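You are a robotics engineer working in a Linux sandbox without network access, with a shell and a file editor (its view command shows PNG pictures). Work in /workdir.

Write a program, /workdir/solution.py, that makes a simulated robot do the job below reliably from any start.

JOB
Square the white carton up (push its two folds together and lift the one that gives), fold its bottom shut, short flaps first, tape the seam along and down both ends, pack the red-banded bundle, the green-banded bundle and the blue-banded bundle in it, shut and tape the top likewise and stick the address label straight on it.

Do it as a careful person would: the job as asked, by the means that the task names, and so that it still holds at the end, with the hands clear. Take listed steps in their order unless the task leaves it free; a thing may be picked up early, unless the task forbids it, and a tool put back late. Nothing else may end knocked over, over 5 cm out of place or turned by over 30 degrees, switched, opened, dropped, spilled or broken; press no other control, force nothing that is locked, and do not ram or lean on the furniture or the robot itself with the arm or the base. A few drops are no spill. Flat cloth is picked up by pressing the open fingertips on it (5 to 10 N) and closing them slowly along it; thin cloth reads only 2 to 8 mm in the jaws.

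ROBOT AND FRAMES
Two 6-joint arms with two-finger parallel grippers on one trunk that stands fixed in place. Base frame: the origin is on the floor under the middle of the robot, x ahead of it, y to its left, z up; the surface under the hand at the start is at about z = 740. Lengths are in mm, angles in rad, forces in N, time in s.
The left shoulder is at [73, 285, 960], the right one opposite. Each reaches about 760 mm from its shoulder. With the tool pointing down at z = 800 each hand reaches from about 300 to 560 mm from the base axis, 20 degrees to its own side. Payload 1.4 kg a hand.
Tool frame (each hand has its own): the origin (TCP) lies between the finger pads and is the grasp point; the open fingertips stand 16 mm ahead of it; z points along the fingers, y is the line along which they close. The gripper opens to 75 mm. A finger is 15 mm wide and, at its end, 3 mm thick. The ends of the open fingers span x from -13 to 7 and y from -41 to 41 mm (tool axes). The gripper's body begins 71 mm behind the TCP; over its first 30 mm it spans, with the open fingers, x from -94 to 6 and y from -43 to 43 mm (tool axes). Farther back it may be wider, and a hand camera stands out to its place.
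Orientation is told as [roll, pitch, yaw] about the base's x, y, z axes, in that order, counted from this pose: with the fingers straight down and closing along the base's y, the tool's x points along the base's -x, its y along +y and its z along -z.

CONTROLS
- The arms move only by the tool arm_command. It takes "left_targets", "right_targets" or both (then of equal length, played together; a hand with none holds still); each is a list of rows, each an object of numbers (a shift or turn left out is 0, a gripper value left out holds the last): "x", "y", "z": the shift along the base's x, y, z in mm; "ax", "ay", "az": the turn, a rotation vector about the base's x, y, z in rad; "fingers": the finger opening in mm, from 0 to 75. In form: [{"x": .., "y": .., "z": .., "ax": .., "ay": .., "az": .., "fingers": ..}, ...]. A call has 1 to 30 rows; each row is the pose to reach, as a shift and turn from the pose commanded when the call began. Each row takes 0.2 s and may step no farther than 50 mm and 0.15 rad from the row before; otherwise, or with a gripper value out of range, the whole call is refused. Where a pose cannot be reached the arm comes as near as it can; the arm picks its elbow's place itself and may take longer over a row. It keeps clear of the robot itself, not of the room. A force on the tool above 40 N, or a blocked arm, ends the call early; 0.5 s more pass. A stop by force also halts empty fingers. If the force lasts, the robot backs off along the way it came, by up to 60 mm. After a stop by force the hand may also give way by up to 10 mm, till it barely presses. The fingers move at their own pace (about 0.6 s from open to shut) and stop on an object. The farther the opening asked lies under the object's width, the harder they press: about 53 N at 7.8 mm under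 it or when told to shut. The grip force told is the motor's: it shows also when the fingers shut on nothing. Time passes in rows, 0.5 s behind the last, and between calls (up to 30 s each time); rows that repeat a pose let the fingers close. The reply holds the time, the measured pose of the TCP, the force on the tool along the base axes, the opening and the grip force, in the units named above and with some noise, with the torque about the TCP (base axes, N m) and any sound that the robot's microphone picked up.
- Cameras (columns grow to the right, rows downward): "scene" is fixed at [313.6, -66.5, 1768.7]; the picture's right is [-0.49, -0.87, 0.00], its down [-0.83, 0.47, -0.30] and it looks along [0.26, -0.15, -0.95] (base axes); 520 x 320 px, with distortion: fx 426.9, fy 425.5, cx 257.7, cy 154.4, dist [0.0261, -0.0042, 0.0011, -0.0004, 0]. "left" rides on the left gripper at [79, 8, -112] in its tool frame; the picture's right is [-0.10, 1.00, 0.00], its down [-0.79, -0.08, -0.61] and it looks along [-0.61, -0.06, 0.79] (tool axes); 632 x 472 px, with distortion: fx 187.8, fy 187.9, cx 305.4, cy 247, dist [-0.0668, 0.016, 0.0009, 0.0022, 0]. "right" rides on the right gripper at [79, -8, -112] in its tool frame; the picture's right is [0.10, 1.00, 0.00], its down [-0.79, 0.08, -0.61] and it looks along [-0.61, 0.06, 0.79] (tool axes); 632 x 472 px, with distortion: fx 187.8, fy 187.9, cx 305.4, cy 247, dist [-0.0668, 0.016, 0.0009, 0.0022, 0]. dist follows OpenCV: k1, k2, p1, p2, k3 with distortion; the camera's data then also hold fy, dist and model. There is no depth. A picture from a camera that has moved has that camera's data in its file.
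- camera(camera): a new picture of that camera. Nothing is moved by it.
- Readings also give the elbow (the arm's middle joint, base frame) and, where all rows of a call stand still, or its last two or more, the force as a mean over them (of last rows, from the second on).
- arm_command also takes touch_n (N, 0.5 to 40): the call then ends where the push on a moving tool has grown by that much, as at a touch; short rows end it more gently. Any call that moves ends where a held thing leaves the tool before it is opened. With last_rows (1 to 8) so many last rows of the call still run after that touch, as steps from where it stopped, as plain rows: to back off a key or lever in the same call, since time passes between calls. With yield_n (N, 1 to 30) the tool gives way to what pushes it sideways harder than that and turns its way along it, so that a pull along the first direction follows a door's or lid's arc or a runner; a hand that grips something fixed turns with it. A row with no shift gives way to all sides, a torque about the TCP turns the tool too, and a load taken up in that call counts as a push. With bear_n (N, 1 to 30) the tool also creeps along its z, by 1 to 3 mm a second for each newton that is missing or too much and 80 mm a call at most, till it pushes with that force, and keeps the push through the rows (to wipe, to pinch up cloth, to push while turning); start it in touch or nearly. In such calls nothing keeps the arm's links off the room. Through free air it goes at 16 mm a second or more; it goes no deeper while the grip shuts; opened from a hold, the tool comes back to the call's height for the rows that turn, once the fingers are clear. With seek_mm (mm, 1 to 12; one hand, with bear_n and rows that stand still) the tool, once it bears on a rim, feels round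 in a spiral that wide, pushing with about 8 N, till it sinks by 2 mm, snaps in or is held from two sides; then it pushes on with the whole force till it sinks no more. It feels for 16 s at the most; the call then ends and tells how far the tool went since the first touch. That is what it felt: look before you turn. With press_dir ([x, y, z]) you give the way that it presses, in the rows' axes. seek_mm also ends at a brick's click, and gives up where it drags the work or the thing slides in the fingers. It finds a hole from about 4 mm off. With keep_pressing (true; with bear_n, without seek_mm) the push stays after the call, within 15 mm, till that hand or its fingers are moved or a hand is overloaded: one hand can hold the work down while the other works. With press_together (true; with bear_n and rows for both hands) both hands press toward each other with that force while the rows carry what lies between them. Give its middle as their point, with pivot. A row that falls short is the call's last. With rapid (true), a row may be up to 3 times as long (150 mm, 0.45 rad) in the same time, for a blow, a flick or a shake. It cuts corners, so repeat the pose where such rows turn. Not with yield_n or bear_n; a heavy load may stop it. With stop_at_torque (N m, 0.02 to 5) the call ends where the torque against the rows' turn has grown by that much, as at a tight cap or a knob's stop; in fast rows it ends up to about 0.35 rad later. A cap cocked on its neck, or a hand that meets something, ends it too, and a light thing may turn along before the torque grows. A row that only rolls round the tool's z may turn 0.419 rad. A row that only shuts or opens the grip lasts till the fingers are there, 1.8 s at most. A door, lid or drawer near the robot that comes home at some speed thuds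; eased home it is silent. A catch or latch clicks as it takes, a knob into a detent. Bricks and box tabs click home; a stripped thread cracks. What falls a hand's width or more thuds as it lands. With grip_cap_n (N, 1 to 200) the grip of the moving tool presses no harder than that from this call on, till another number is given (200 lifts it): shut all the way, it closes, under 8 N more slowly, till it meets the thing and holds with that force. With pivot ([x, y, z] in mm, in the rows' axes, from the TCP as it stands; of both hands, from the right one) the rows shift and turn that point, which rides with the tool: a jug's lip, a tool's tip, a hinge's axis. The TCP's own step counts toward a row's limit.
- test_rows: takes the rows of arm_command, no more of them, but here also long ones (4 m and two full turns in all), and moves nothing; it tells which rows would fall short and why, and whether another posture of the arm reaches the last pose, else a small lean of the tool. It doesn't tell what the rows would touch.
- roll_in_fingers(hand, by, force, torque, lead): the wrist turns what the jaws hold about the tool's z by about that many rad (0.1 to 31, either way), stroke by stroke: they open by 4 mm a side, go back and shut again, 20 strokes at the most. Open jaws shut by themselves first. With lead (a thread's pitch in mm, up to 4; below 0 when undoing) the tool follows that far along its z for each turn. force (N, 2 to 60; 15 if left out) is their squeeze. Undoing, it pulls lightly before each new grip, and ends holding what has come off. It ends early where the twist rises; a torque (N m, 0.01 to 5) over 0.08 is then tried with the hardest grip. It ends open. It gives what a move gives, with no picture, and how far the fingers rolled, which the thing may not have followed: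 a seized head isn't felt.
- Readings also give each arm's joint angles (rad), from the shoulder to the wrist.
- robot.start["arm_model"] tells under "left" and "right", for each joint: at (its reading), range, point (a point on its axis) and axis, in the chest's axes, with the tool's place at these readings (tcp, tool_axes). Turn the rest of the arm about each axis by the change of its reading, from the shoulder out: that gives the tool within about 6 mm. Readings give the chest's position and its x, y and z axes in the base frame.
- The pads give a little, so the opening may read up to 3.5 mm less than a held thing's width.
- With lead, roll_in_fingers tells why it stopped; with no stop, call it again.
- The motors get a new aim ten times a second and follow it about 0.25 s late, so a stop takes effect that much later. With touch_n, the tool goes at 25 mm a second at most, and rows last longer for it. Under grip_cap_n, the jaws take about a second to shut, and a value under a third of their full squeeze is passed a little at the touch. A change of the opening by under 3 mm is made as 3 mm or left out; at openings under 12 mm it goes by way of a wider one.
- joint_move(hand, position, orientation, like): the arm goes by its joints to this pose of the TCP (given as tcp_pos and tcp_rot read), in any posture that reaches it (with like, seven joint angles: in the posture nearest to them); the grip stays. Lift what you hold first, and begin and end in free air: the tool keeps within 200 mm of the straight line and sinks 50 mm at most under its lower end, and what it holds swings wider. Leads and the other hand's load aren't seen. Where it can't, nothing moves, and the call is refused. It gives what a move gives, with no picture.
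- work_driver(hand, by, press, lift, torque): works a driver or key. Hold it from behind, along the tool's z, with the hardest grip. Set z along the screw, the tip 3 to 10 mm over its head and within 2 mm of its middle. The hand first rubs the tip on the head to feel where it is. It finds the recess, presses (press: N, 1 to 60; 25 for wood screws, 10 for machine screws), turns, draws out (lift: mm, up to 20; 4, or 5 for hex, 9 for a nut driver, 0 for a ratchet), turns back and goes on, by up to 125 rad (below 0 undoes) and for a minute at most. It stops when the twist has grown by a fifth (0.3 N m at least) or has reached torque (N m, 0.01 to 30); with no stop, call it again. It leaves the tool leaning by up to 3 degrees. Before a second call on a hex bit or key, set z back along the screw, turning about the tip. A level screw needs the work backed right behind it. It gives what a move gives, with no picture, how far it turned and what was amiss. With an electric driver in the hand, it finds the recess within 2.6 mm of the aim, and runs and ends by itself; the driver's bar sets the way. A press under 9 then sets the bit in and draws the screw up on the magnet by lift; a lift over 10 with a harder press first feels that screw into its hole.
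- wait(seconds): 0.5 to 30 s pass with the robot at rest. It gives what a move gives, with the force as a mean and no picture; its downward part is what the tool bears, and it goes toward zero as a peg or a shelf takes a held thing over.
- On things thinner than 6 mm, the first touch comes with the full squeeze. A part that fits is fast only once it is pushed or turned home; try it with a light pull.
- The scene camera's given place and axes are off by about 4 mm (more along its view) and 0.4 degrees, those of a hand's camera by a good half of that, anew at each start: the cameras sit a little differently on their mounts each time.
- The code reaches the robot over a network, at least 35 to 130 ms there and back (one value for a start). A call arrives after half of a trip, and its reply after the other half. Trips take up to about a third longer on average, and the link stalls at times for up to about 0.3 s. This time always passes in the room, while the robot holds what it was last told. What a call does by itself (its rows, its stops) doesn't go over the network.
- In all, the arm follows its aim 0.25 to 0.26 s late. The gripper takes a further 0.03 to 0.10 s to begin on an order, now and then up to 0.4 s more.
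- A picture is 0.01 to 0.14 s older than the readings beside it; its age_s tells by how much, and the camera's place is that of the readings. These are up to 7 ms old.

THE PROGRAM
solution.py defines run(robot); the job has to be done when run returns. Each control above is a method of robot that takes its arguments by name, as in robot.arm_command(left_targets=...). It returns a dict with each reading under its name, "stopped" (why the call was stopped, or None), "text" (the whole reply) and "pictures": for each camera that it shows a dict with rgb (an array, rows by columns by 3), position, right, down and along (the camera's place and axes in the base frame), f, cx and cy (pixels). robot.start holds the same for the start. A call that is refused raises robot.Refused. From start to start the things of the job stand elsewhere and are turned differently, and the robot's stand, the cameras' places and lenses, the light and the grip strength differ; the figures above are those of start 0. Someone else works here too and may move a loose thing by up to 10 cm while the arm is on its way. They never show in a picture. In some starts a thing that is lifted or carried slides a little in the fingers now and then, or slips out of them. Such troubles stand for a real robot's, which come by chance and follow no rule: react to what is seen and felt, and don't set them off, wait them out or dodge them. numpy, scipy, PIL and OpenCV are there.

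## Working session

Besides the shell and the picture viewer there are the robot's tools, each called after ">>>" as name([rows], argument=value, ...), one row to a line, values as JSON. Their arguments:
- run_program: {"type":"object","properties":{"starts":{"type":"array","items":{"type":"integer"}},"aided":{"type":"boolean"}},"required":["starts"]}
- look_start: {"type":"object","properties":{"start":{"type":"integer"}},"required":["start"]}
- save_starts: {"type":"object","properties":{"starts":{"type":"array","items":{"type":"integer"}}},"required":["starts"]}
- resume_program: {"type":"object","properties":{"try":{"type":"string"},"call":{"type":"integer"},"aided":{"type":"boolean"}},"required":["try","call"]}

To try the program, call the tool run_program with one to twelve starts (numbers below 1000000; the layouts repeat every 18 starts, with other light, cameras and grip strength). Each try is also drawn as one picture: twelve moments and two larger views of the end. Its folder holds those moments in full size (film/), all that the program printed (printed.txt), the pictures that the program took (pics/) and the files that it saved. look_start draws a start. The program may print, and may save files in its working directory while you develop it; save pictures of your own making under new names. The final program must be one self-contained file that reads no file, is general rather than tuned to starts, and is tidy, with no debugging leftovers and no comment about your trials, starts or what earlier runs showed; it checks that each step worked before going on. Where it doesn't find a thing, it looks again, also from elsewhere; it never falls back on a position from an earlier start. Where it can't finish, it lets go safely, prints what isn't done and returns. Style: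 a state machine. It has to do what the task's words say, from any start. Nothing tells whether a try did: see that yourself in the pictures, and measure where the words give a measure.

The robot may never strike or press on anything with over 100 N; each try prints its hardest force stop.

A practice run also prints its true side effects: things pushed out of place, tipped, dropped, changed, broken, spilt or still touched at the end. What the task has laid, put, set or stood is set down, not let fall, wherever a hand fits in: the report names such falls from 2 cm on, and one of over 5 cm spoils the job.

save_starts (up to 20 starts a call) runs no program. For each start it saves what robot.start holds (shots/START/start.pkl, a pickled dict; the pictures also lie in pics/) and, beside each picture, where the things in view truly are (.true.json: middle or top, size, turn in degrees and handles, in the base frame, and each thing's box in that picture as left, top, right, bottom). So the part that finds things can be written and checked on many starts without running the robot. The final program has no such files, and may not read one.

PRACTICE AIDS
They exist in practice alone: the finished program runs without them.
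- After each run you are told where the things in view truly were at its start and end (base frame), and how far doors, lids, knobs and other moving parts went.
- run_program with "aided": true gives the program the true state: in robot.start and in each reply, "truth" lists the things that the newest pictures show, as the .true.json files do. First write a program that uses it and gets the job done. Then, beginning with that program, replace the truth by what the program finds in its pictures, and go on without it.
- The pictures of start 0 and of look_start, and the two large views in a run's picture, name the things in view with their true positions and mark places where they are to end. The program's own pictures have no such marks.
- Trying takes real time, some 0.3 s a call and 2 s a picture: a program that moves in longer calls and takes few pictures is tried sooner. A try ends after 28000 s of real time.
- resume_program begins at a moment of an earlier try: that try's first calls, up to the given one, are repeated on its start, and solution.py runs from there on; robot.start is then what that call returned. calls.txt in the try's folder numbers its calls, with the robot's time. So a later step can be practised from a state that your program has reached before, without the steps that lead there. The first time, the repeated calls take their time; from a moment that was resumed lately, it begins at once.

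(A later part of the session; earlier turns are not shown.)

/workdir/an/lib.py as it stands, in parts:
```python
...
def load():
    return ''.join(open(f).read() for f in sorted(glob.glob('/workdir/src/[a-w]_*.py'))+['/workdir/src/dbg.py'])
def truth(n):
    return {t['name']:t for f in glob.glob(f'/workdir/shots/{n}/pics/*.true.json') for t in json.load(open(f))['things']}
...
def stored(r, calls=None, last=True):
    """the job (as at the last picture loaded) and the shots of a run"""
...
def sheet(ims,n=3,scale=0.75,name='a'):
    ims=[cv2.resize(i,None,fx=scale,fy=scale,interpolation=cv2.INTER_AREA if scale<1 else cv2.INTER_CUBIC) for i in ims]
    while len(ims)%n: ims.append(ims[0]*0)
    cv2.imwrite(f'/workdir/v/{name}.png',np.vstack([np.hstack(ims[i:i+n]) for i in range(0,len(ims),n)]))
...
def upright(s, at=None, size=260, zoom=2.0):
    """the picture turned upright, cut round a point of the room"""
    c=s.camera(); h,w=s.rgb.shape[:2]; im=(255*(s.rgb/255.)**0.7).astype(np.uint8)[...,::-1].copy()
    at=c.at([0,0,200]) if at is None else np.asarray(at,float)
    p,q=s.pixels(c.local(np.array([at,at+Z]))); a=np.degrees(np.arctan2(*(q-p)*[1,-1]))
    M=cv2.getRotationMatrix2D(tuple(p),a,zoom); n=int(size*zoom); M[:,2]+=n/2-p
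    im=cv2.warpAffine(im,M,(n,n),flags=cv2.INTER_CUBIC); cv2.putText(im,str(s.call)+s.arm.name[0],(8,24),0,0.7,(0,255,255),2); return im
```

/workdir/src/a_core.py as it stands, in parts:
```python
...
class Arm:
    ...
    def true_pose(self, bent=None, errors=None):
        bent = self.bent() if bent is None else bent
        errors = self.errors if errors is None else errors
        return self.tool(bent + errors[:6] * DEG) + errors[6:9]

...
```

```bash
cd /workdir && cat src/d_carton.py src/e_things.py src/f_job.py
```

```text
# ---------------------------------------------------------------- the carton

HALF = np.array([110.0, 75.0, 50.5])    # inner half sizes; x along the seam, z toward the top flaps
BOARD, FLAP = 3.0, 77.0
SIDES = {'left': -X, 'right': X, 'front': -Y, 'back': Y}
SHORT, LONG = ('left', 'right'), ('front', 'back')
TOP, BOTTOM = 1, -1
ON_FLAPS, ON_BOTTOM = TABLE + HALF[2] + FLAP, TABLE + HALF[2] + BOARD    # the height of its middle as it stands


def half_width(side):
    return HALF[1] if side in SHORT else HALF[0]


def cut_edges(width):
    """The three cut edges of both faces of a flap, and the far side of the brown strip on its free edge."""
    rows = []
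    for z, face in ((BOARD, Z), (0, -Z)):
        rows += edge((-width, FLAP, z), (width, FLAP, z), Y, face, spacing=7)
        rows += edge((-width, FLAP, z), (width, FLAP, z), -face, Y, face, spacing=10)
        for s in (1, -1):
            rows += edge((s * width, 0, z), (s * width, FLAP, z), s * X, face, spacing=7)
    return Outline(whiteness, rows)


CUT_EDGES = {side: cut_edges(half_width(side) - 2.4) for side in SIDES}
CREASES = {(side, s): Outline(whiteness, edge((-half_width(side), s, BOARD), (half_width(side), s, BOARD), s * Y,
                                              spacing=7)) for side in SIDES for s in (1, -1)}
CORNERS = {(side, s): Outline(whiteness, edge((s * (half_width(side) + 1), -48, BOARD),
                                              (s * (half_width(side) + 1), 48, BOARD), s * X, spacing=7))
           for side in SIDES for s in (1, -1)}


class Carton:
    """The opened carton: its pose, how far it is out of square, and how far each flap is folded in."""

    def __init__(self, pose, skew=0.0, angles=None):
        self.pose, self.skew = pose, skew
        self.angles = {(side, end): 0.0 for side in SIDES for end in (TOP, BOTTOM)} | (angles or {})

    @property
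    def taped(self):
        return self.angles['front', BOTTOM] > 1

    @property
    def lid(self):
        """The frame in the middle of the opening at its top, under the long flaps when they are shut."""
        return self.pose @ Pose(HALF[2] * Z)

    def at(self, pose):
        return Carton(pose, self.skew, self.angles)

    def folded(self, angles):
        return Carton(self.pose, self.skew, self.angles | angles)

    def righted(self):
        """The standing carton with its sides and ends renamed, so that its top is up and its left is to the left."""
        carton = self
        for axis, wrong in ((X, self.pose.R[2, 2] < 0), (Z, self.pose.R[1, 0] > 0)):
            if wrong:
                R = about(axis, math.pi)
                names = {side: max(SIDES, key=lambda other: SIDES[other] @ R @ SIDES[side]) for side in SIDES}
                angles = {(names[side], end * round(R[2, 2])): angle for (side, end), angle in carton.angles.items()}
                carton = Carton(carton.pose @ Pose(R=R), carton.skew * R[2, 2], angles)
        return carton

    def wall(self, side, end=TOP):
        """The frame in the middle of a wall's inner face: y toward one end, z outward."""
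        n, leaning = SIDES[side], about(Z, self.skew) @ SIDES[side]
        middle, out = (n * HALF[0], leaning) if side in SHORT else (leaning * HALF[1], n)
        return self.pose @ Pose(middle, axes(out, y=end * Z))

    def flap(self, side, end, angle=None):
        """The frame in the middle of a flap's crease: y toward its free edge, z out of its outer face."""
        angle = self.angles[side, end] if angle is None else angle
        return self.wall(side, end) @ Pose([0, 46.5 if side in SHORT else 50.5, 0], about(X, -angle))

    def blocks(self):
        parts = {}
        for side in SIDES:
            width = half_width(side)
            parts[f'carton {side} wall'] = block(self.wall(side), (-width, -50.5, 0), (width, 50.5, BOARD))
            for end in (TOP, BOTTOM):
                parts[f'carton {side} flap {end}'] = block(self.flap(side, end), (3 - width, 0, 0),
                                                           (width - 3, FLAP, BOARD))
        return parts

    def balls(self):
        spots = [part.pose.at(grid(span(part.half[0] - 4, 40), span(part.half[1] - 4, 40), [0]))
                 for part in self.blocks().values()]
        return np.insert(np.vstack(spots), 3, 5, 1)

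    def outline(self, without=()):
        """The edges at which the white board may stand out from what lies behind it."""
        walls, parts = {side: self.wall(side) for side in SIDES}, []
        for side, wall in walls.items():
            for s in (1, -1):
                neighbour = max(walls.values(), key=lambda other: s * other.R[:, 2] @ wall.R[:, 0])
                parts.append(CORNERS[side, s].at(wall).beside(neighbour.R[:, 2]))
            for end in (end for end in (TOP, BOTTOM) if (side, end) not in without):
                flap, cut = self.flap(side, end), CUT_EDGES[side]
                shut = sum(self.angles[other, end] > 85 * DEG for other in LONG)
                if shut and (side in SHORT or end == BOTTOM):
                    cut = cut[:0]
                elif shut == 2:
                    cut = cut[cut.points[:, 1] < FLAP - 1]
                parts += [cut.at(flap), CREASES[side, -1].at(flap).beside(wall.R[:, 2]),
                          CREASES[side, 1].at(self.flap(side, end, 0)).beside(flap.R[:, 2])]
        return Outline(whiteness, np.vstack([part.rows for part in parts]))


def flap_angle(shot, carton, side, angles):
    """The one of some angles at which the edges of a top flap show best; the nearer to its last, the better."""
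    walls, edges = [part for name, part in carton.blocks().items() if f'{side} flap {TOP}' not in name], CUT_EDGES[side]
    flaps = carton.flap(side, TOP, angles)
    inner, outer = (shot.colour_at(whiteness, flaps.at(edges.points + gap * edges.out), walls) for gap in (-2.5, 2.5))
    shown = edges.faces(flaps.inverse().at(shot.camera().p))
    scores = np.nansum(np.clip(inner - outer, -0.4, 0.7) * shown, -1)
    return angles[(scores - 3 * np.abs(angles - carton.angles[side, TOP])).argmax()]


def fit_carton(shots, carton, loose, rise=0.01, blocks=()):
    def model(x):
        angles = {(side, TOP): carton.angles[side, TOP] + change * DEG for side, change in zip(SIDES, x[5:])}
        return Carton(slid(carton.pose, x[:3]) + x[3] * Z, carton.skew + x[4] * DEG, carton.angles | angles)

    spread = [8, 8, 3, rise, 0.01 if carton.taped else 1.5]
    spread += [4 if side in loose else 0.7 if carton.angles[side, TOP] < 85 * DEG else 0.01 for side in SIDES]
    x, doubt, part = fit(shots, lambda x: model(x).outline(), spread, (*carton.blocks().values(), *blocks), (5, 3, 2, 2))
    return model(x), part * (doubt[:3].max() < 1.5 + rise / 3)


def locate_carton(shot, carton, reach, loose, rise=0.01, blocks=()):
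    """Seeks the carton near where it was; loose gives the range of angles of those top flaps that have moved.

    Gives the carton and how much of it was found, 0 if too little.
    """
    found = []
    for skew in carton.skew + span(0 if max(carton.angles.values()) > 0.5 or reach < 35 else 12, 4) * DEG:
        firm = Carton(Pose(), skew, carton.angles).outline([(side, TOP) for side in loose])
        points, eye = carton.pose.at(firm.points), shot.camera().p
        firm = firm[~np.any([part.hides(eye, points) for part in (*carton.blocks().values(), *blocks)], 0)]
        pose = search([shot], firm, carton.pose, reach, reach / 4, min(reach / 3, 10), 12 / reach ** 2)
        guess = Carton(pose, skew, carton.angles)
        found.append(fit_carton([shot], guess, loose, rise, blocks))
        for side, ends in loose.items():
            guess = guess.folded({(side, TOP): flap_angle(shot, guess, side, np.arange(*ends, 1.5) * DEG)})
            if abs(guess.angles[side, TOP] - carton.angles[side, TOP]) > 3 * DEG:
                found.append(fit_carton([shot], guess, loose, rise, blocks))
    return max(found, key=lambda one: one[1])


# ---------------------------------------------------------------- the other things

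def flat_outline():
    """The upper faces of the flat carton's flaps; x runs from its left fold to the right, y to its top."""
    def corner(x, y):
        return x, y, 6.3 + 5.2 * min(x + 185, 150) / 150

    rows = []
    for side in (1, -1):
        for x0, x1, end in ((-183, -38, 123.5), (-32.4, 183, 127.2)):
            rows += edge(corner(x0, side * end), corner(x1, side * end), side * Y)
            rows += edge(corner(x0, side * 51), corner(x0, side * end), -X)
            rows += edge(corner(x1, side * 51), corner(x1, side * end), X)
    return Outline(whiteness, rows)


FLAT = flat_outline()


def band_rows(x=18.5, y=28.0, z=32.5):
    """The band round a bundle, which lies along x."""
    rows = []
    for s in (1, -1):
        rows += edge((s * x, -y, z), (s * x, y, z), s * X, spacing=4)
        for height, out, face, across in ((z, s * Y, Z, s * Y), (z, Z, s * Y, Z), (0, -Z, s * Y, 0 * Z)):
            rows += edge((-x, s * y, height), (x, s * y, height), out, face, across, 4)
        for end in (1, -1):
            rows += edge((end * x, s * y, 0), (end * x, s * y, z), end * X, s * Y, spacing=4)
    return rows


BANDS = {'red': Outline(redness, band_rows()), 'green': Outline(greenness, band_rows()),
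         'blue': Outline(blueness, band_rows())}


def gun_outline():
    """The red hub and handle of the tape gun, which lies on its side; x runs from the handle to the hub."""
    ways = about(Z, np.arange(36) * 10 * DEG)
    rows = [(37 * R[:, 0] + 26 * Z, R[:, 1], R[:, 0], Z, 0 * Z) for R in ways]
    rows += edge((-192, -35, 14), (-192, -13, 14), -X, Z, -X)
    for y, out in ((-35, -Y), (-13, Y)):
        rows += edge((-192, y, 14), (-64, y, 14), out, Z, out, 6)
        rows += edge((-192, y, -14), (-64, y, -14), -Z, out, spacing=6)
    return Outline(redness, rows)


GUN, GUN_HEIGHT = gun_outline(), TABLE + 29
LABEL, LABEL_HEIGHT = Outline(whiteness, rectangle((-38, -57), (38, 57), 0)), TABLE + 75    # -y is its free end
LEAN = Pose(2 * Z, about(X, 59.2 * DEG))    # the leaflet's sheet, from the middle of its lower edge
LEAFLET = Outline(whiteness, edge((-210, 0, 0), (210, 0, 0), -Y, spacing=10)
                  + edge((-210, 0, 0), (-210, 190, 0), -X, spacing=10)
                  + edge((210, 0, 0), (210, 190, 0), X, spacing=10)).at(LEAN)
TABLE_SIDE = Outline(warmth, edge((0, -250, 0), (0, 350, 0), -X, spacing=10))
BUNDLE = np.array([98.0, 55.0, 34.0])


def locate_bundle(shots, colour, pose, reach, rise=0.01):
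    """A bundle's pose near a first one, or None."""
    band = BANDS[colour]
    found, part = locate(shots, band, pose, reach, 90, 9, rise=rise)
    inner, outer = (middle([shot.colour_at(band.colour, found.at(grid((-x, x), span(22, 11), [32.5]))) for shot in shots])
                    for x in (14, 34))
    return slid(found, (0, 0, 180 * (found.R[:, 0] @ pose.R[:, 0] < 0))) if part > 0.35 and inner > outer + 0.12 else None


def bundle_block(pose):
    return block(pose, BUNDLE * [-0.5, -0.5, 0], BUNDLE * [0.5, 0.5, 1])


def gun_blocks(pose):
    return {'gun body': block(pose, (-60, -75, -29), (125, 58, 29)),
            'gun handle': block(pose, (-195, -38, -29), (-60, -10, 15))}


# ---------------------------------------------------------------- the robot at its job

class Job(Body):
    """The robot, with what it knows of the things of its job."""

    def __init__(self, robot):
        super().__init__(robot)
        self.table = self.flat = self.carton = self.gun = self.gun_home = self.gun_hold = self.label = None
        self.bundles, self.packed = {}, []

    def note_bundle(self, colour, pose):
        self.bundles[colour], self.things['bundle ' + colour] = pose, bundle_block(pose)

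    def note_gun(self, pose):
        self.gun = pose
        self.things |= gun_blocks(pose)

    def note_label(self, pose):
        self.label, self.things['label feeder'] = pose, block(pose, (-60, -33, -75), (60, 85, 3))

    def note_flat(self, pose):
        self.flat, self.things['carton'] = pose, block(pose, (-185, -127, 0), (185, 127, 12))

    def note_carton(self, carton):
        self.carton = carton
        self.things |= carton.blocks()

    def forget(self, name):
        self.things = {other: thing for other, thing in self.things.items() if not other.startswith(name)}

    def table_room(self, points, ignore, overhang=10):
        """How far sets of points keep from the things on the table and, less strictly, from its edges."""
        least = np.minimum((self.table.local(points)[..., :2] + [0, overhang]).min(-1), SHELF.distance(points))
        for name, thing in self.things.items():
            if not name.startswith(ignore):
                least = np.minimum(least, thing.distance(points))
        return least.min(-1)

    def rest(self, arm):
        """Draws an arm back over its own base."""
        pose = arm.tool([0.25 if arm is self.left else -0.55, -0.25, 1.45, 1.35, math.pi / 2, 0])
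        if max(np.multiply(arm.aim.pose.gap(pose), (1, 100))) > 25:
            self.travel(arm, pose)

    def make_way(self, arm, postures):
        """Draws an arm back, clear of some postures that the other is about to take."""
        q = grid(np.arange(-0.9, 0.31, 0.15), (-0.25, -0.5), (1.45, 1.75), [1.35], [math.pi / 2], [0])
        room = np.minimum(self.clearance(arm, q, other_q=postures), 45)
        self.travel(arm, arm.tool(q[(room - 5 * norm(q - arm.q)).argmax()]))

    def shot(self, arm):
        picture = self.note(self.robot.camera(camera=arm.name))['pictures'][arm.name]
        arm.mount = mount_of(arm, picture)
        return Shot(self, arm, picture)

    def see_hold(self, arm, outline, hold, balls, doubt):
        """Sees how a thing lies in the hand."""
        arm.hold(hold, weight=arm.weight[0])
        seen = locate_held(self.shot(arm), outline, hold, doubt)
        arm.hold(seen, balls, arm.weight[0])
        self.trace('hold', seen.p, turn_of(seen.R @ hold.R.T) / DEG)
        return seen

    def in_view(self, arm, poses, points):
        """The part of some points that a hand's camera would see, for an array of tool poses."""
        cameras = poses @ arm.mount
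        eyes = cameras.p[:, None]
        rays, length = unit(points - eyes), norm(points - eyes)
        local = rays @ cameras.R
        seen = (np.abs(local[..., :2]) < [1.45, 1.15] * local[..., 2:]).all(-1)
        for one in self.arms:
            centres, radii = one.balls(one.reach(poses)[0] if one is arm else one.q)
            apart = norm(centres - eyes)[:, None]
            behind = rays @ np.swapaxes(centres - eyes, -1, -2) > np.sqrt(np.abs(apart ** 2 - (radii + 6) ** 2))
            seen &= ~(behind & (apart > radii + 26) & (apart < length[..., None] + radii)).any(-1)
        for thing in (SHELF, *self.things.values()):
            seen &= ~thing.hides(eyes, points)
        return seen.mean(-1)

    def viewpoints(self, arm, points, distances, slant=0.55, side=Z, count=6000):
        """Free tool poses that look at some points from a range of distances and from one side, up to a cosine.

        Gives them with their fitness and the part of the points in view.
        """
        turns = Rotation.from_quat(self.random.normal(size=(count, 4))).as_matrix()
        sights = (turns @ unit([-0.15, 0, 1] + self.random.normal(0, (0.1, 0.25, 0), (count, 3)))[..., None])[..., 0]
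        eyes = points.mean(0) - self.random.uniform(*distances, (count, 1)) * sights
        poses = Pose(eyes - turns @ arm.mount.p, turns)
        poses = poses[(-sights @ side > slant) & (arm.reach(poses)[1] > 0.1)]
        fitness = self.rate(arm, poses)
        if not (fitness > 0.6).any():
            raise Failed(f'the {arm.name} arm finds no place to look from')
        return poses[fitness > 0.6], fitness[fitness > 0.6], self.in_view(arm, poses[fitness > 0.6], points)

    def look_from(self, arm, points, distances=(200, 330), slant=0.6, afresh=False, side=Z):
        """Takes a picture of some points from a good place, near to where the arm is or (afresh) unlike it."""
        poses, fitness, part = self.viewpoints(arm, points, distances, slant, side)
        effort = np.abs(arm.reach(poses)[0] - arm.q).max(-1)
        self.travel(arm, poses[(part + 0.3 * fitness - (-0.1 if afresh else 0.12) * effort).argmax()])
        return self.shot(arm)

    def nearer_arm(self, point):
        return self.left if point[1] > 0 else self.right
```

```bash
cd /workdir && cat src/e7.py src/x_label.py src/w_run.py src/e4.py src/dbg.py an/lib.py mk.py
```

```text
def main(job):
    L, R = job.arms
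    job.rest(R)
    shot = job.look_from(L, job.label.at(LABEL.points), (130, 200), 0.7)
    pose, part = locate([shot], LABEL, job.label, 30, 10, 6, rise=4); print(part, pose.p, yaw_of(pose) / DEG, job.label.p); ltruth(job)
    job.note_label(pose)
    rows = grid((0, -10, 10), (15, 20, 25), (1, -1)); G = stack([label_grip(*r, 13) for r in rows])
    s = job.rate(L, pose @ G, opening=24, touching=True, ignore=('arm', 'label')); print(s); k = (np.minimum(s, 0.5) - np.abs(rows) @ [0.01, 0.02, 0]).argmax(); G = G[k]; print(rows[k])
    P = pose @ G; back = -pose.R[:, 1]
    job.travel(L, P + 35 * back, 24); job.settle(L, 1)
    job.look_from(R, pose.at(grid(span(38, 38), (-75, -57, -30, 0), (0, -10))), (150, 230), 0.9, side=unit(pose.R[:, 0] + 0.3 * Z))
    watch(job, 'before')
    job.move(L, P, speed=40); watch(job, 'at')
    job.grip(L, 0); watch(job, 'shut'); dump(job, 'pinched')
    for k in range(1, 7):
        job.move(L, P + 13 * k * back + 8 * k * Z, speed=40); watch(job, k)
    dump(job, 'lifted')
def label_grip(heading, pitch, up, depth=12):
    h = heading * DEG; d = about(Z, h) @ Y * math.cos(pitch * DEG) - Z * math.sin(pitch * DEG)
    return placed([30 * math.sin(h), -57 + depth - 4 * abs(math.sin(h)), 0], axes(d, y=up * Z), [-3, 0, 14])
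def ltruth(job, tag=''):
    T = now(job); print(f'[{job.calls}]', tag, *[f"{n[:7]} {np.array(t['centre'])} {t['yaw']:.0f}/{t.get('tilt')}" for n, t in T.items() if 'label' in n],
        *[a.name[0] + ' ' + ','.join(f'{v:.0f}' for v in lag(a)) + ' F' + ','.join(f'{v:.0f}' for v in a.force) + f' o{a.opening:.1f}' for a in job.arms])
def watch(job, tag=''):
    for a in job.arms: job.shot(a)
    ltruth(job, tag)


# ---------------------------------------------------------------- the state machine

PATIENCE = 3


def run(robot):
    work(Job(robot), survey)


def work(job, state):
    failures, visits = Counter(), Counter()
    while state:
        visits[state] += 1
        try:
            if visits[state] > 14:
                raise Failed('it does not get on')
            state = enter(job, state)
        except (Failed, job.robot.Refused) as reason:
            failures[state] += 1
            print(f'{state.__name__}: {reason}')
            if failures[state] > PATIENCE:
                return


def enter(job, state):
    return state(job)
PATIENCE = 0
traced('sight_carton', lambda r, job, s, *a, **k: f'{s.call}{s.arm.name[0]} {r and kdiff(r, true_box(s.truth))}')
traced('find_carton', lambda r, job, *a, **k: kdiff(r, true_box(now(job))))
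def true_gun(T): return true_pose_of('red tape gun', T) @ Pose([31.4, 6.2, 29])
traced('locate', lambda r, shots, o, *a, **k: f"{shots[0].call} {r[1]:.2f} " + (f"{off(r[0], true_gun(shots[0].truth))} z{r[0].p[2] - GUN_HEIGHT:.0f}" if o is GUN and 'red tape gun' in shots[0].truth else ''))
def main(job):
    work(job, globals()[FIRST] if STATE else survey)
UNTIL = ('take_label',)
if DRY:
    def check_tape(job): return return_gun if job.carton.taped else turn_over


import pickle, time, os, base64, zlib
np.set_printoptions(precision=2, suppress=True, linewidth=200)
TRUTH, BASE, STATE, DRY = {}, 0, None, 'DRY' in os.environ
def keep(name, what):
    with open(name, 'ab') as f: pickle.dump(what, f)
_note = Body.note
def note(self, reply):
    self.reply = reply; self.calls = getattr(self, 'calls', BASE - 1) + 1
    keep('log.pkl', {k: v for k, v in reply.items() if k not in ('pictures', 'arm_model')})
    for t in reply.get('truth') or []: TRUTH[t['name']] = t
    if reply.get('stopped'): print("STOP", self.calls, reply['stopped'][:150])
    for k in reply:
        if 'out of reach' in k: print("SHORT", self.calls, k[:5], reply[k])
    for l in reply.get('text', '').split('\n'):
        if 'leant' in l: print("LEAN", self.calls, l[4:9], l.split(',')[-1], l[10:18])
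    if reply.get('heard', 'rip').replace('rip', '').strip(', '): print("HEARD", self.calls, reply['heard'])
    return _note(self, reply)
Body.note = note
def plain(o, top=False):
    if isinstance(o, Arm) and not top: return ('@arm', o.name)
    if isinstance(o, (Body, np.random.Generator, Shot)) and not top: return ('@body',)
    if callable(o): return ('@f', o.__name__)
    if type(o).__name__ in globals() and hasattr(o, '__dict__') and isinstance(globals()[type(o).__name__], type):
        return ('@', type(o).__name__, {k: plain(v) for k, v in o.__dict__.items() if k not in ('robot', 'reply', 'random', 'calls')})
    if isinstance(o, dict): return ('@d', [(plain(k), plain(v)) for k, v in o.items()])
    if isinstance(o, list): return [plain(v) for v in o]
    if isinstance(o, tuple): return ('@t', [plain(v) for v in o])
    return o
def unplain(o, b):
    if isinstance(o, list): return [unplain(v, b) for v in o]
    if not isinstance(o, tuple): return o
    if o[0] == '@arm': return getattr(b, o[1])
    if o[0] == '@body': return None
    if o[0] == '@f': return globals()[o[1]]
    if o[0] == '@t': return tuple(unplain(v, b) for v in o[1])
    if o[0] == '@d': return {unplain(k, b): unplain(v, b) for k, v in o[1]}
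    c = globals()[o[1]]; x = c.__new__(c); x.__dict__.update({k: unplain(v, b) for k, v in o[2].items()}); return x
def frozen(b): return dict(arms=[plain(a, True) for a in b.arms], job=plain(b, True), truth=dict(TRUTH))
def thaw(b, s):
    for a, d in zip(b.arms, s['arms']): a.__dict__.update(unplain(d, b).__dict__)
    b.__dict__.update(unplain(s['job'], b).__dict__); TRUTH.update({**s['truth'], **TRUTH})
def dump(b, tag=None): keep('state.pkl', (b.calls, tag, pickle.dumps(frozen(b))))
def restore(b):
    thaw(b, pickle.loads(zlib.decompress(base64.b64decode(STATE))))
    if DRY: b.robot.P = {a.name: (a.sent.p, a.sent.R) for a in b.arms}
_shot = Job.shot
def shot_(self, arm):
    s = _shot(self, arm); s.call = self.calls; s.truth = {t['name']: t for t in self.reply.get('truth') or []}
    pic = {k: v for k, v in self.reply['pictures'][arm.name].items() if k != 'rgb'}
    keep('shots.pkl', (self.calls, arm.name, pic, frozen(self), s.truth)); return s
Job.shot = shot_
def true_flat(T=None):
    T = T or TRUTH; lw, bw = T['white carton left wall'], T['white carton back wall']
    x = unit((np.array(bw['pivot']) - lw['pivot']) * [1, 1, 0]); c = np.array(bw['pivot']) - 185.3 * x
    return flat_pose(c[0], c[1], math.atan2(x[1], x[0]))
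def true_pose_of(name, T=None):
    t = (T or TRUTH)[name]; return flat_pose(*t['centre'][:2], t['yaw'] * DEG)
def off(A, B, turn_=360):
    return '(%.0f %.0f %.1f)' % (*(A.p - B.p)[:2], ((yaw_of(A) - yaw_of(B)) / DEG + turn_ / 2) % turn_ - turn_ / 2)
def why(b, arm, pose, **kw):
    q, room = arm.reach(pose); out = {'room': round(float(room), 2)}
    names = list(b.things) + ['arm']
    for n in names:
        c = float(b.clearance(arm, q, ignore=tuple(m for m in names if m != n), touching=True, **kw))
        base = float(b.clearance(arm, q, ignore=tuple(names), touching=True, **kw))
        if c < base - 1e-6 and c < 20: out[n] = round(c)
    out['base'] = round(base); print('why', arm.name, out, np.round(q, 2))
def true_box(T):
    """The carton as the truth has it, upright, or None"""
    K = Carton(Pose()); A, B = [], []
    th = [t['now'] if 'back' not in n else 180 - t['now'] for U in (T, TRUTH) for n, t in U.items() if 'wall' in n and 'now' in t]
    if not th: return None
    K.skew = (90 - th[0]) * DEG
    for side in SIDES:
        ts = {'front': 'back', 'back': 'front'}.get(side, side); t = T.get(f'white carton {ts} wall')
        if t: A.append(K.wall(side).at([0, 0, 1.5])); B.append(t['centre'])
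        for end, e in ((1, 'top'), (-1, 'bottom')):
            n = f'white carton {ts} {e} flap'; t = T.get(n) or TRUTH.get(n)
            if t: K.angles[side, end] = t['now'] * DEG
            if n in T: A.append(K.flap(side, end).at([0, 38.5, 1.5])); B.append(t['centre'])
    if len(A) < 3: return None
    A, B = np.array(A), np.array(B); R = Rotation.align_vectors(B - B.mean(0), A - A.mean(0))[0].as_matrix()
    K.pose = Pose(B.mean(0) - R @ A.mean(0), R); fit_ = np.abs(K.pose.at(A) - B).max()
    if abs(R[2, 2]) > 0.7: K = K.righted()
    K.fit = fit_; K.n = len(A); return K
def box_text(K):
    if K is None: return 'no box'
    P = K.pose; fl = ' '.join(f"{s[0].upper()}{a / DEG:.0f}" for (s, e), a in K.angles.items() if e > 0) + ''.join(f" {s[0]}{a / DEG:.0f}" for (s, e), a in K.angles.items() if e < 0 and 3 < abs(a / DEG) < 86)
    return f"{np.round(P.p)} yaw {yaw_of(P) / DEG:.0f} {'' if P.R[2, 2] > 0.9995 else np.round(P.R[2], 2)} th {90 - K.skew / DEG:.0f} {fl}" + (f" fit {K.fit:.0f}" if getattr(K, 'fit', 0) > 4 else '')
def kdiff(K, T):
    if T is None: return '?'
    d = K.pose.p - T.pose.p
    return f"({d[0]:.0f} {d[1]:.0f} {d[2]:.0f} y{wrap(yaw_of(K.pose) - yaw_of(T.pose)) / DEG:.1f} s{(K.skew - T.skew) / DEG:.0f} " + ' '.join(f'{(K.angles[s, 1] - T.angles[s, 1]) / DEG:.0f}' for s in SIDES) + ')'
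def now(b): return {t['name']: t for t in b.reply.get('truth') or []}
def show_box(b, tag=''): print(f"[{b.calls}] {tag} {box_text(true_box(now(b)))}")
def brief(b, arm, F=None, point=TIP):
    F = F or Pose(); p = arm.true_pose()
    print(f"   {arm.name[0]} {np.round(F.local(p.at(point)))} off{np.round((p.at(point) - arm.aim.pose.at(point)) @ F.R)} F{np.round(-arm.force @ F.R)}")
UNTIL = ()
def enter(job, state):
    dump(job, state.__name__); print(f'[{job.calls}] ->', state.__name__, f"t={job.reply.get('t', 0):.0f} real={time.time() - T0:.0f}")
    try: return None if state.__name__ in UNTIL else state(job)
    except Failed:
        import traceback; print('  at:', ' < '.join(f'{t.name}:{(t.line or "")[:50]}' for t in traceback.extract_tb(__import__('sys').exc_info()[2])[1:3])); raise
T0 = time.time()
def resumed(robot):
    job = Job(robot)
    if STATE: restore(job)
    for a in job.arms: a.__dict__.setdefault('held', 0.0)
    job.__dict__.setdefault('packed', [])
    return job
def traced(name, text):
    f = globals()[name]
    def g(*a, **k):
        r = f(*a, **k); print('  ', name, text(r, *a, **k)); return r
    g.__name__ = name; globals()[name] = g
def bundle_off(c, P): return 'None' if not P else off(P, true_pose_of(c + '-banded bundle'), 180) if c + '-banded bundle' in TRUTH else '?'
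if DRY:
    def locate_bundle(shots, colour, pose, reach, **k): return pose
    def locate(shots, outline, pose, *a, **k): return pose, 1.0
    def locate_carton(shot, carton, *a, **k): return carton, 1.0
    def locate_held(shot, outline, hold, doubt): return hold
    def fit_carton(shot, carton, *a, **k): return carton, 1.0
def trace(self, *tag):
    K = true_box(now(self)); R = (K or Carton(Pose())).pose.R
    print(f"   [{self.calls}]", *tag, '|', box_text(K), '|', *[a.name[0] + ','.join(f'{v:.0f}' for v in lag(a) @ R) for a in self.arms])
Job.trace = trace
def run(robot):
    job = resumed(robot)
    try: main(job)
    finally: dump(job, 'end'); print('end', job.calls); print(' ' * 2500)
if DRY:
    _tp = Arm.true_pose
    Arm.true_pose = lambda self, bent=None, errors=None: self.aim.pose if bent is None and self.aim else _tp(self, bent, errors)
PATIENCE = 1
import glob,pickle,json,os,sys
os.environ['DRY']='1'
def load():
    return ''.join(open(f).read() for f in sorted(glob.glob('/workdir/src/[a-w]_*.py'))+['/workdir/src/dbg.py'])
def truth(n):
    return {t['name']:t for f in glob.glob(f'/workdir/shots/{n}/pics/*.true.json') for t in json.load(open(f))['things']}
class Rb:
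    def __init__(s,n=1): s.start=pickle.load(open(f'/workdir/shots/{n}/start.pkl','rb'))
def records(f):
    out=[]; f=open(f,'rb')
    while True:
        try: out.append(pickle.load(f))
        except EOFError: return out
def rundir(r): return sorted(glob.glob(f'/workdir/runs/{r}'+('' if '_' in r else '*')))[-1]
def stored(r, calls=None, last=True):
    """the job (as at the last picture loaded) and the shots of a run"""
    d=rundir(r); job=Job(Rb(1)); shots=[]
    recs=records(d+'/shots.pkl'); files=sorted((f for f in glob.glob(d+'/pics/*.png') if 'scene' not in f), key=lambda f:int(os.path.basename(f).split('_')[0]))[-len(recs):]
    for (call,name,pic,fz,T),f in zip(recs,files):
        if calls is not None and call not in calls: continue
        TRUTH.clear(); thaw(job,fz); pic['rgb']=cv2.imread(f)[...,::-1].copy()
        s=Shot(job,getattr(job,name),pic); s.call=call; s.truth=T; shots.append(s)
    return job,shots
def draw(s, *outlines, gamma=0.8, blocks=()):
    im=(255*(s.rgb/255.)**gamma).astype(np.uint8)[...,::-1].copy(); im[s.blank]=im[s.blank]*0.6+(40,0,40); c=s.camera()
    for o,col in zip(outlines,((0,255,0),(0,0,255),(255,0,0),(0,255,255),(255,0,255),(255,255,0))*3):
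        ok=o.faces(c.p)
        for t in blocks: ok&=~t.hides(c.p,o.points)
        for p in s.pixels(c.local(o.points[ok])):
            if np.abs(p).max()<2000: im[min(max(int(p[1]+.5),0),im.shape[0]-1),min(max(int(p[0]+.5),0),im.shape[1]-1)]=col; cv2.circle(im,(int(p[0]+.5),int(p[1]+.5)),1,col,-1)
    im=im[::-1,::-1].copy(); cv2.putText(im,str(getattr(s,'call',''))+s.arm.name[0],(30,40),0,0.7,(0,255,255),2); return im
def sheet(ims,n=3,scale=0.75,name='a'):
    ims=[cv2.resize(i,None,fx=scale,fy=scale,interpolation=cv2.INTER_AREA if scale<1 else cv2.INTER_CUBIC) for i in ims]
    while len(ims)%n: ims.append(ims[0]*0)
    cv2.imwrite(f'/workdir/v/{name}.png',np.vstack([np.hstack(ims[i:i+n]) for i in range(0,len(ims),n)]))
os.makedirs('/tmp/dry',exist_ok=True); os.chdir('/tmp/dry')
def real(): return load().replace("if DRY:\n    def locate_bundle","if 0:\n    def locate_bundle")
def kdiff(K,T):
    d=K.pose.p-T.pose.p; return f"({d[0]:.0f} {d[1]:.0f} {d[2]:.0f} y{wrap(yaw_of(K.pose)-yaw_of(T.pose))/DEG:.1f} s{(K.skew-T.skew)/DEG:.1f} "+' '.join(f'{(K.angles[s,1]-T.angles[s,1])/DEG:.0f}' for s in SIDES)+')'
def upright(s, at=None, size=260, zoom=2.0):
    """the picture turned upright, cut round a point of the room"""
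    c=s.camera(); h,w=s.rgb.shape[:2]; im=(255*(s.rgb/255.)**0.7).astype(np.uint8)[...,::-1].copy()
    at=c.at([0,0,200]) if at is None else np.asarray(at,float)
    p,q=s.pixels(c.local(np.array([at,at+Z]))); a=np.degrees(np.arctan2(*(q-p)*[1,-1]))
    M=cv2.getRotationMatrix2D(tuple(p),a,zoom); n=int(size*zoom); M[:,2]+=n/2-p
    im=cv2.warpAffine(im,M,(n,n),flags=cv2.INTER_CUBIC); cv2.putText(im,str(s.call)+s.arm.name[0],(8,24),0,0.7,(0,255,255),2); return im
"""mk.py [eN.py|final] [RUN CALL]: builds solution.py, with the state of an earlier run at a call"""
import sys,glob,pickle,zlib,base64,py_compile,os
os.chdir('/workdir/src'); a=sys.argv[1:]
files=sorted(glob.glob('[a-w]_*.py'))
if a[0]!='final': files+=['dbg.py']+sorted(glob.glob('x_*.py'))+[a[0]]
s=''.join(open(f).read() for f in files)
if len(a)>1:
    d=sorted(glob.glob(f'/workdir/runs/{a[1]}'+('' if '_' in a[1] else '*')))[-1]; n=int(a[2]); best=None; s+=f'\nBASE = {n}\n'
    f=open(d+'/state.pkl','rb')
    while True:
        try: k,tag,v=pickle.load(f)
        except EOFError: break
        if k<=n and tag!='end': best=(k,tag,v)
    print('state of call',best[:2]); s+=f'FIRST = {best[1]!r}\n'; s+=f'STATE = {base64.b64encode(zlib.compress(best[2]))!r}\n'
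open('../solution.py','w').write(s); py_compile.compile('../solution.py',doraise=True)
```

```bash
cd /workdir && cat > /tmp/a.py <<'E'
exec(open('/workdir/an/lib.py').read()); exec(load())
job,sh=stored('107',None)
print([(s.call,s.arm.name) for s in sh])
sel=[s for s in sh if s.call in (758,761,767,773,779,778)]
ims=[upright(s,[560,-85,825],200,2.0) for s in sel]
sheet(ims,3,1)
for s in sh[-2:]:
    print(s.truth.get('address label'))
print(job.left.true_pose().p, job.left.true_pose().R)
E
python3 /tmp/a.py
```

```text
[(747, 'left'), (753, 'right'), (754, 'left'), (755, 'right'), (757, 'left'), (758, 'right'), (760, 'left'), (761, 'right'), (763, 'left'), (764, 'right'), (766, 'left'), (767, 'right'), (769, 'left'), (770, 'right'), (772, 'left'), (773, 'right'), (775, 'left'), (776, 'right'), (778, 'left'), (779, 'right')]
{'name': 'address label', 'centre': [529.0, -55.0, 837.0], 'size': [76.0, 114.0, 0.0], 'yaw': -135.0, 'tilt': 26, 'foot_top_z': [815.0, 859.0]}
{'name': 'address label', 'centre': [529.0, -55.0, 837.0], 'size': [76.0, 114.0, 0.0], 'yaw': -135.0, 'tilt': 26, 'foot_top_z': [815.0, 859.0]}
[494.24 -11.98 865.36] [[ 0.71  0.18  0.68]
 [ 0.71 -0.18 -0.68]
 [ 0.    0.97 -0.26]]
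```

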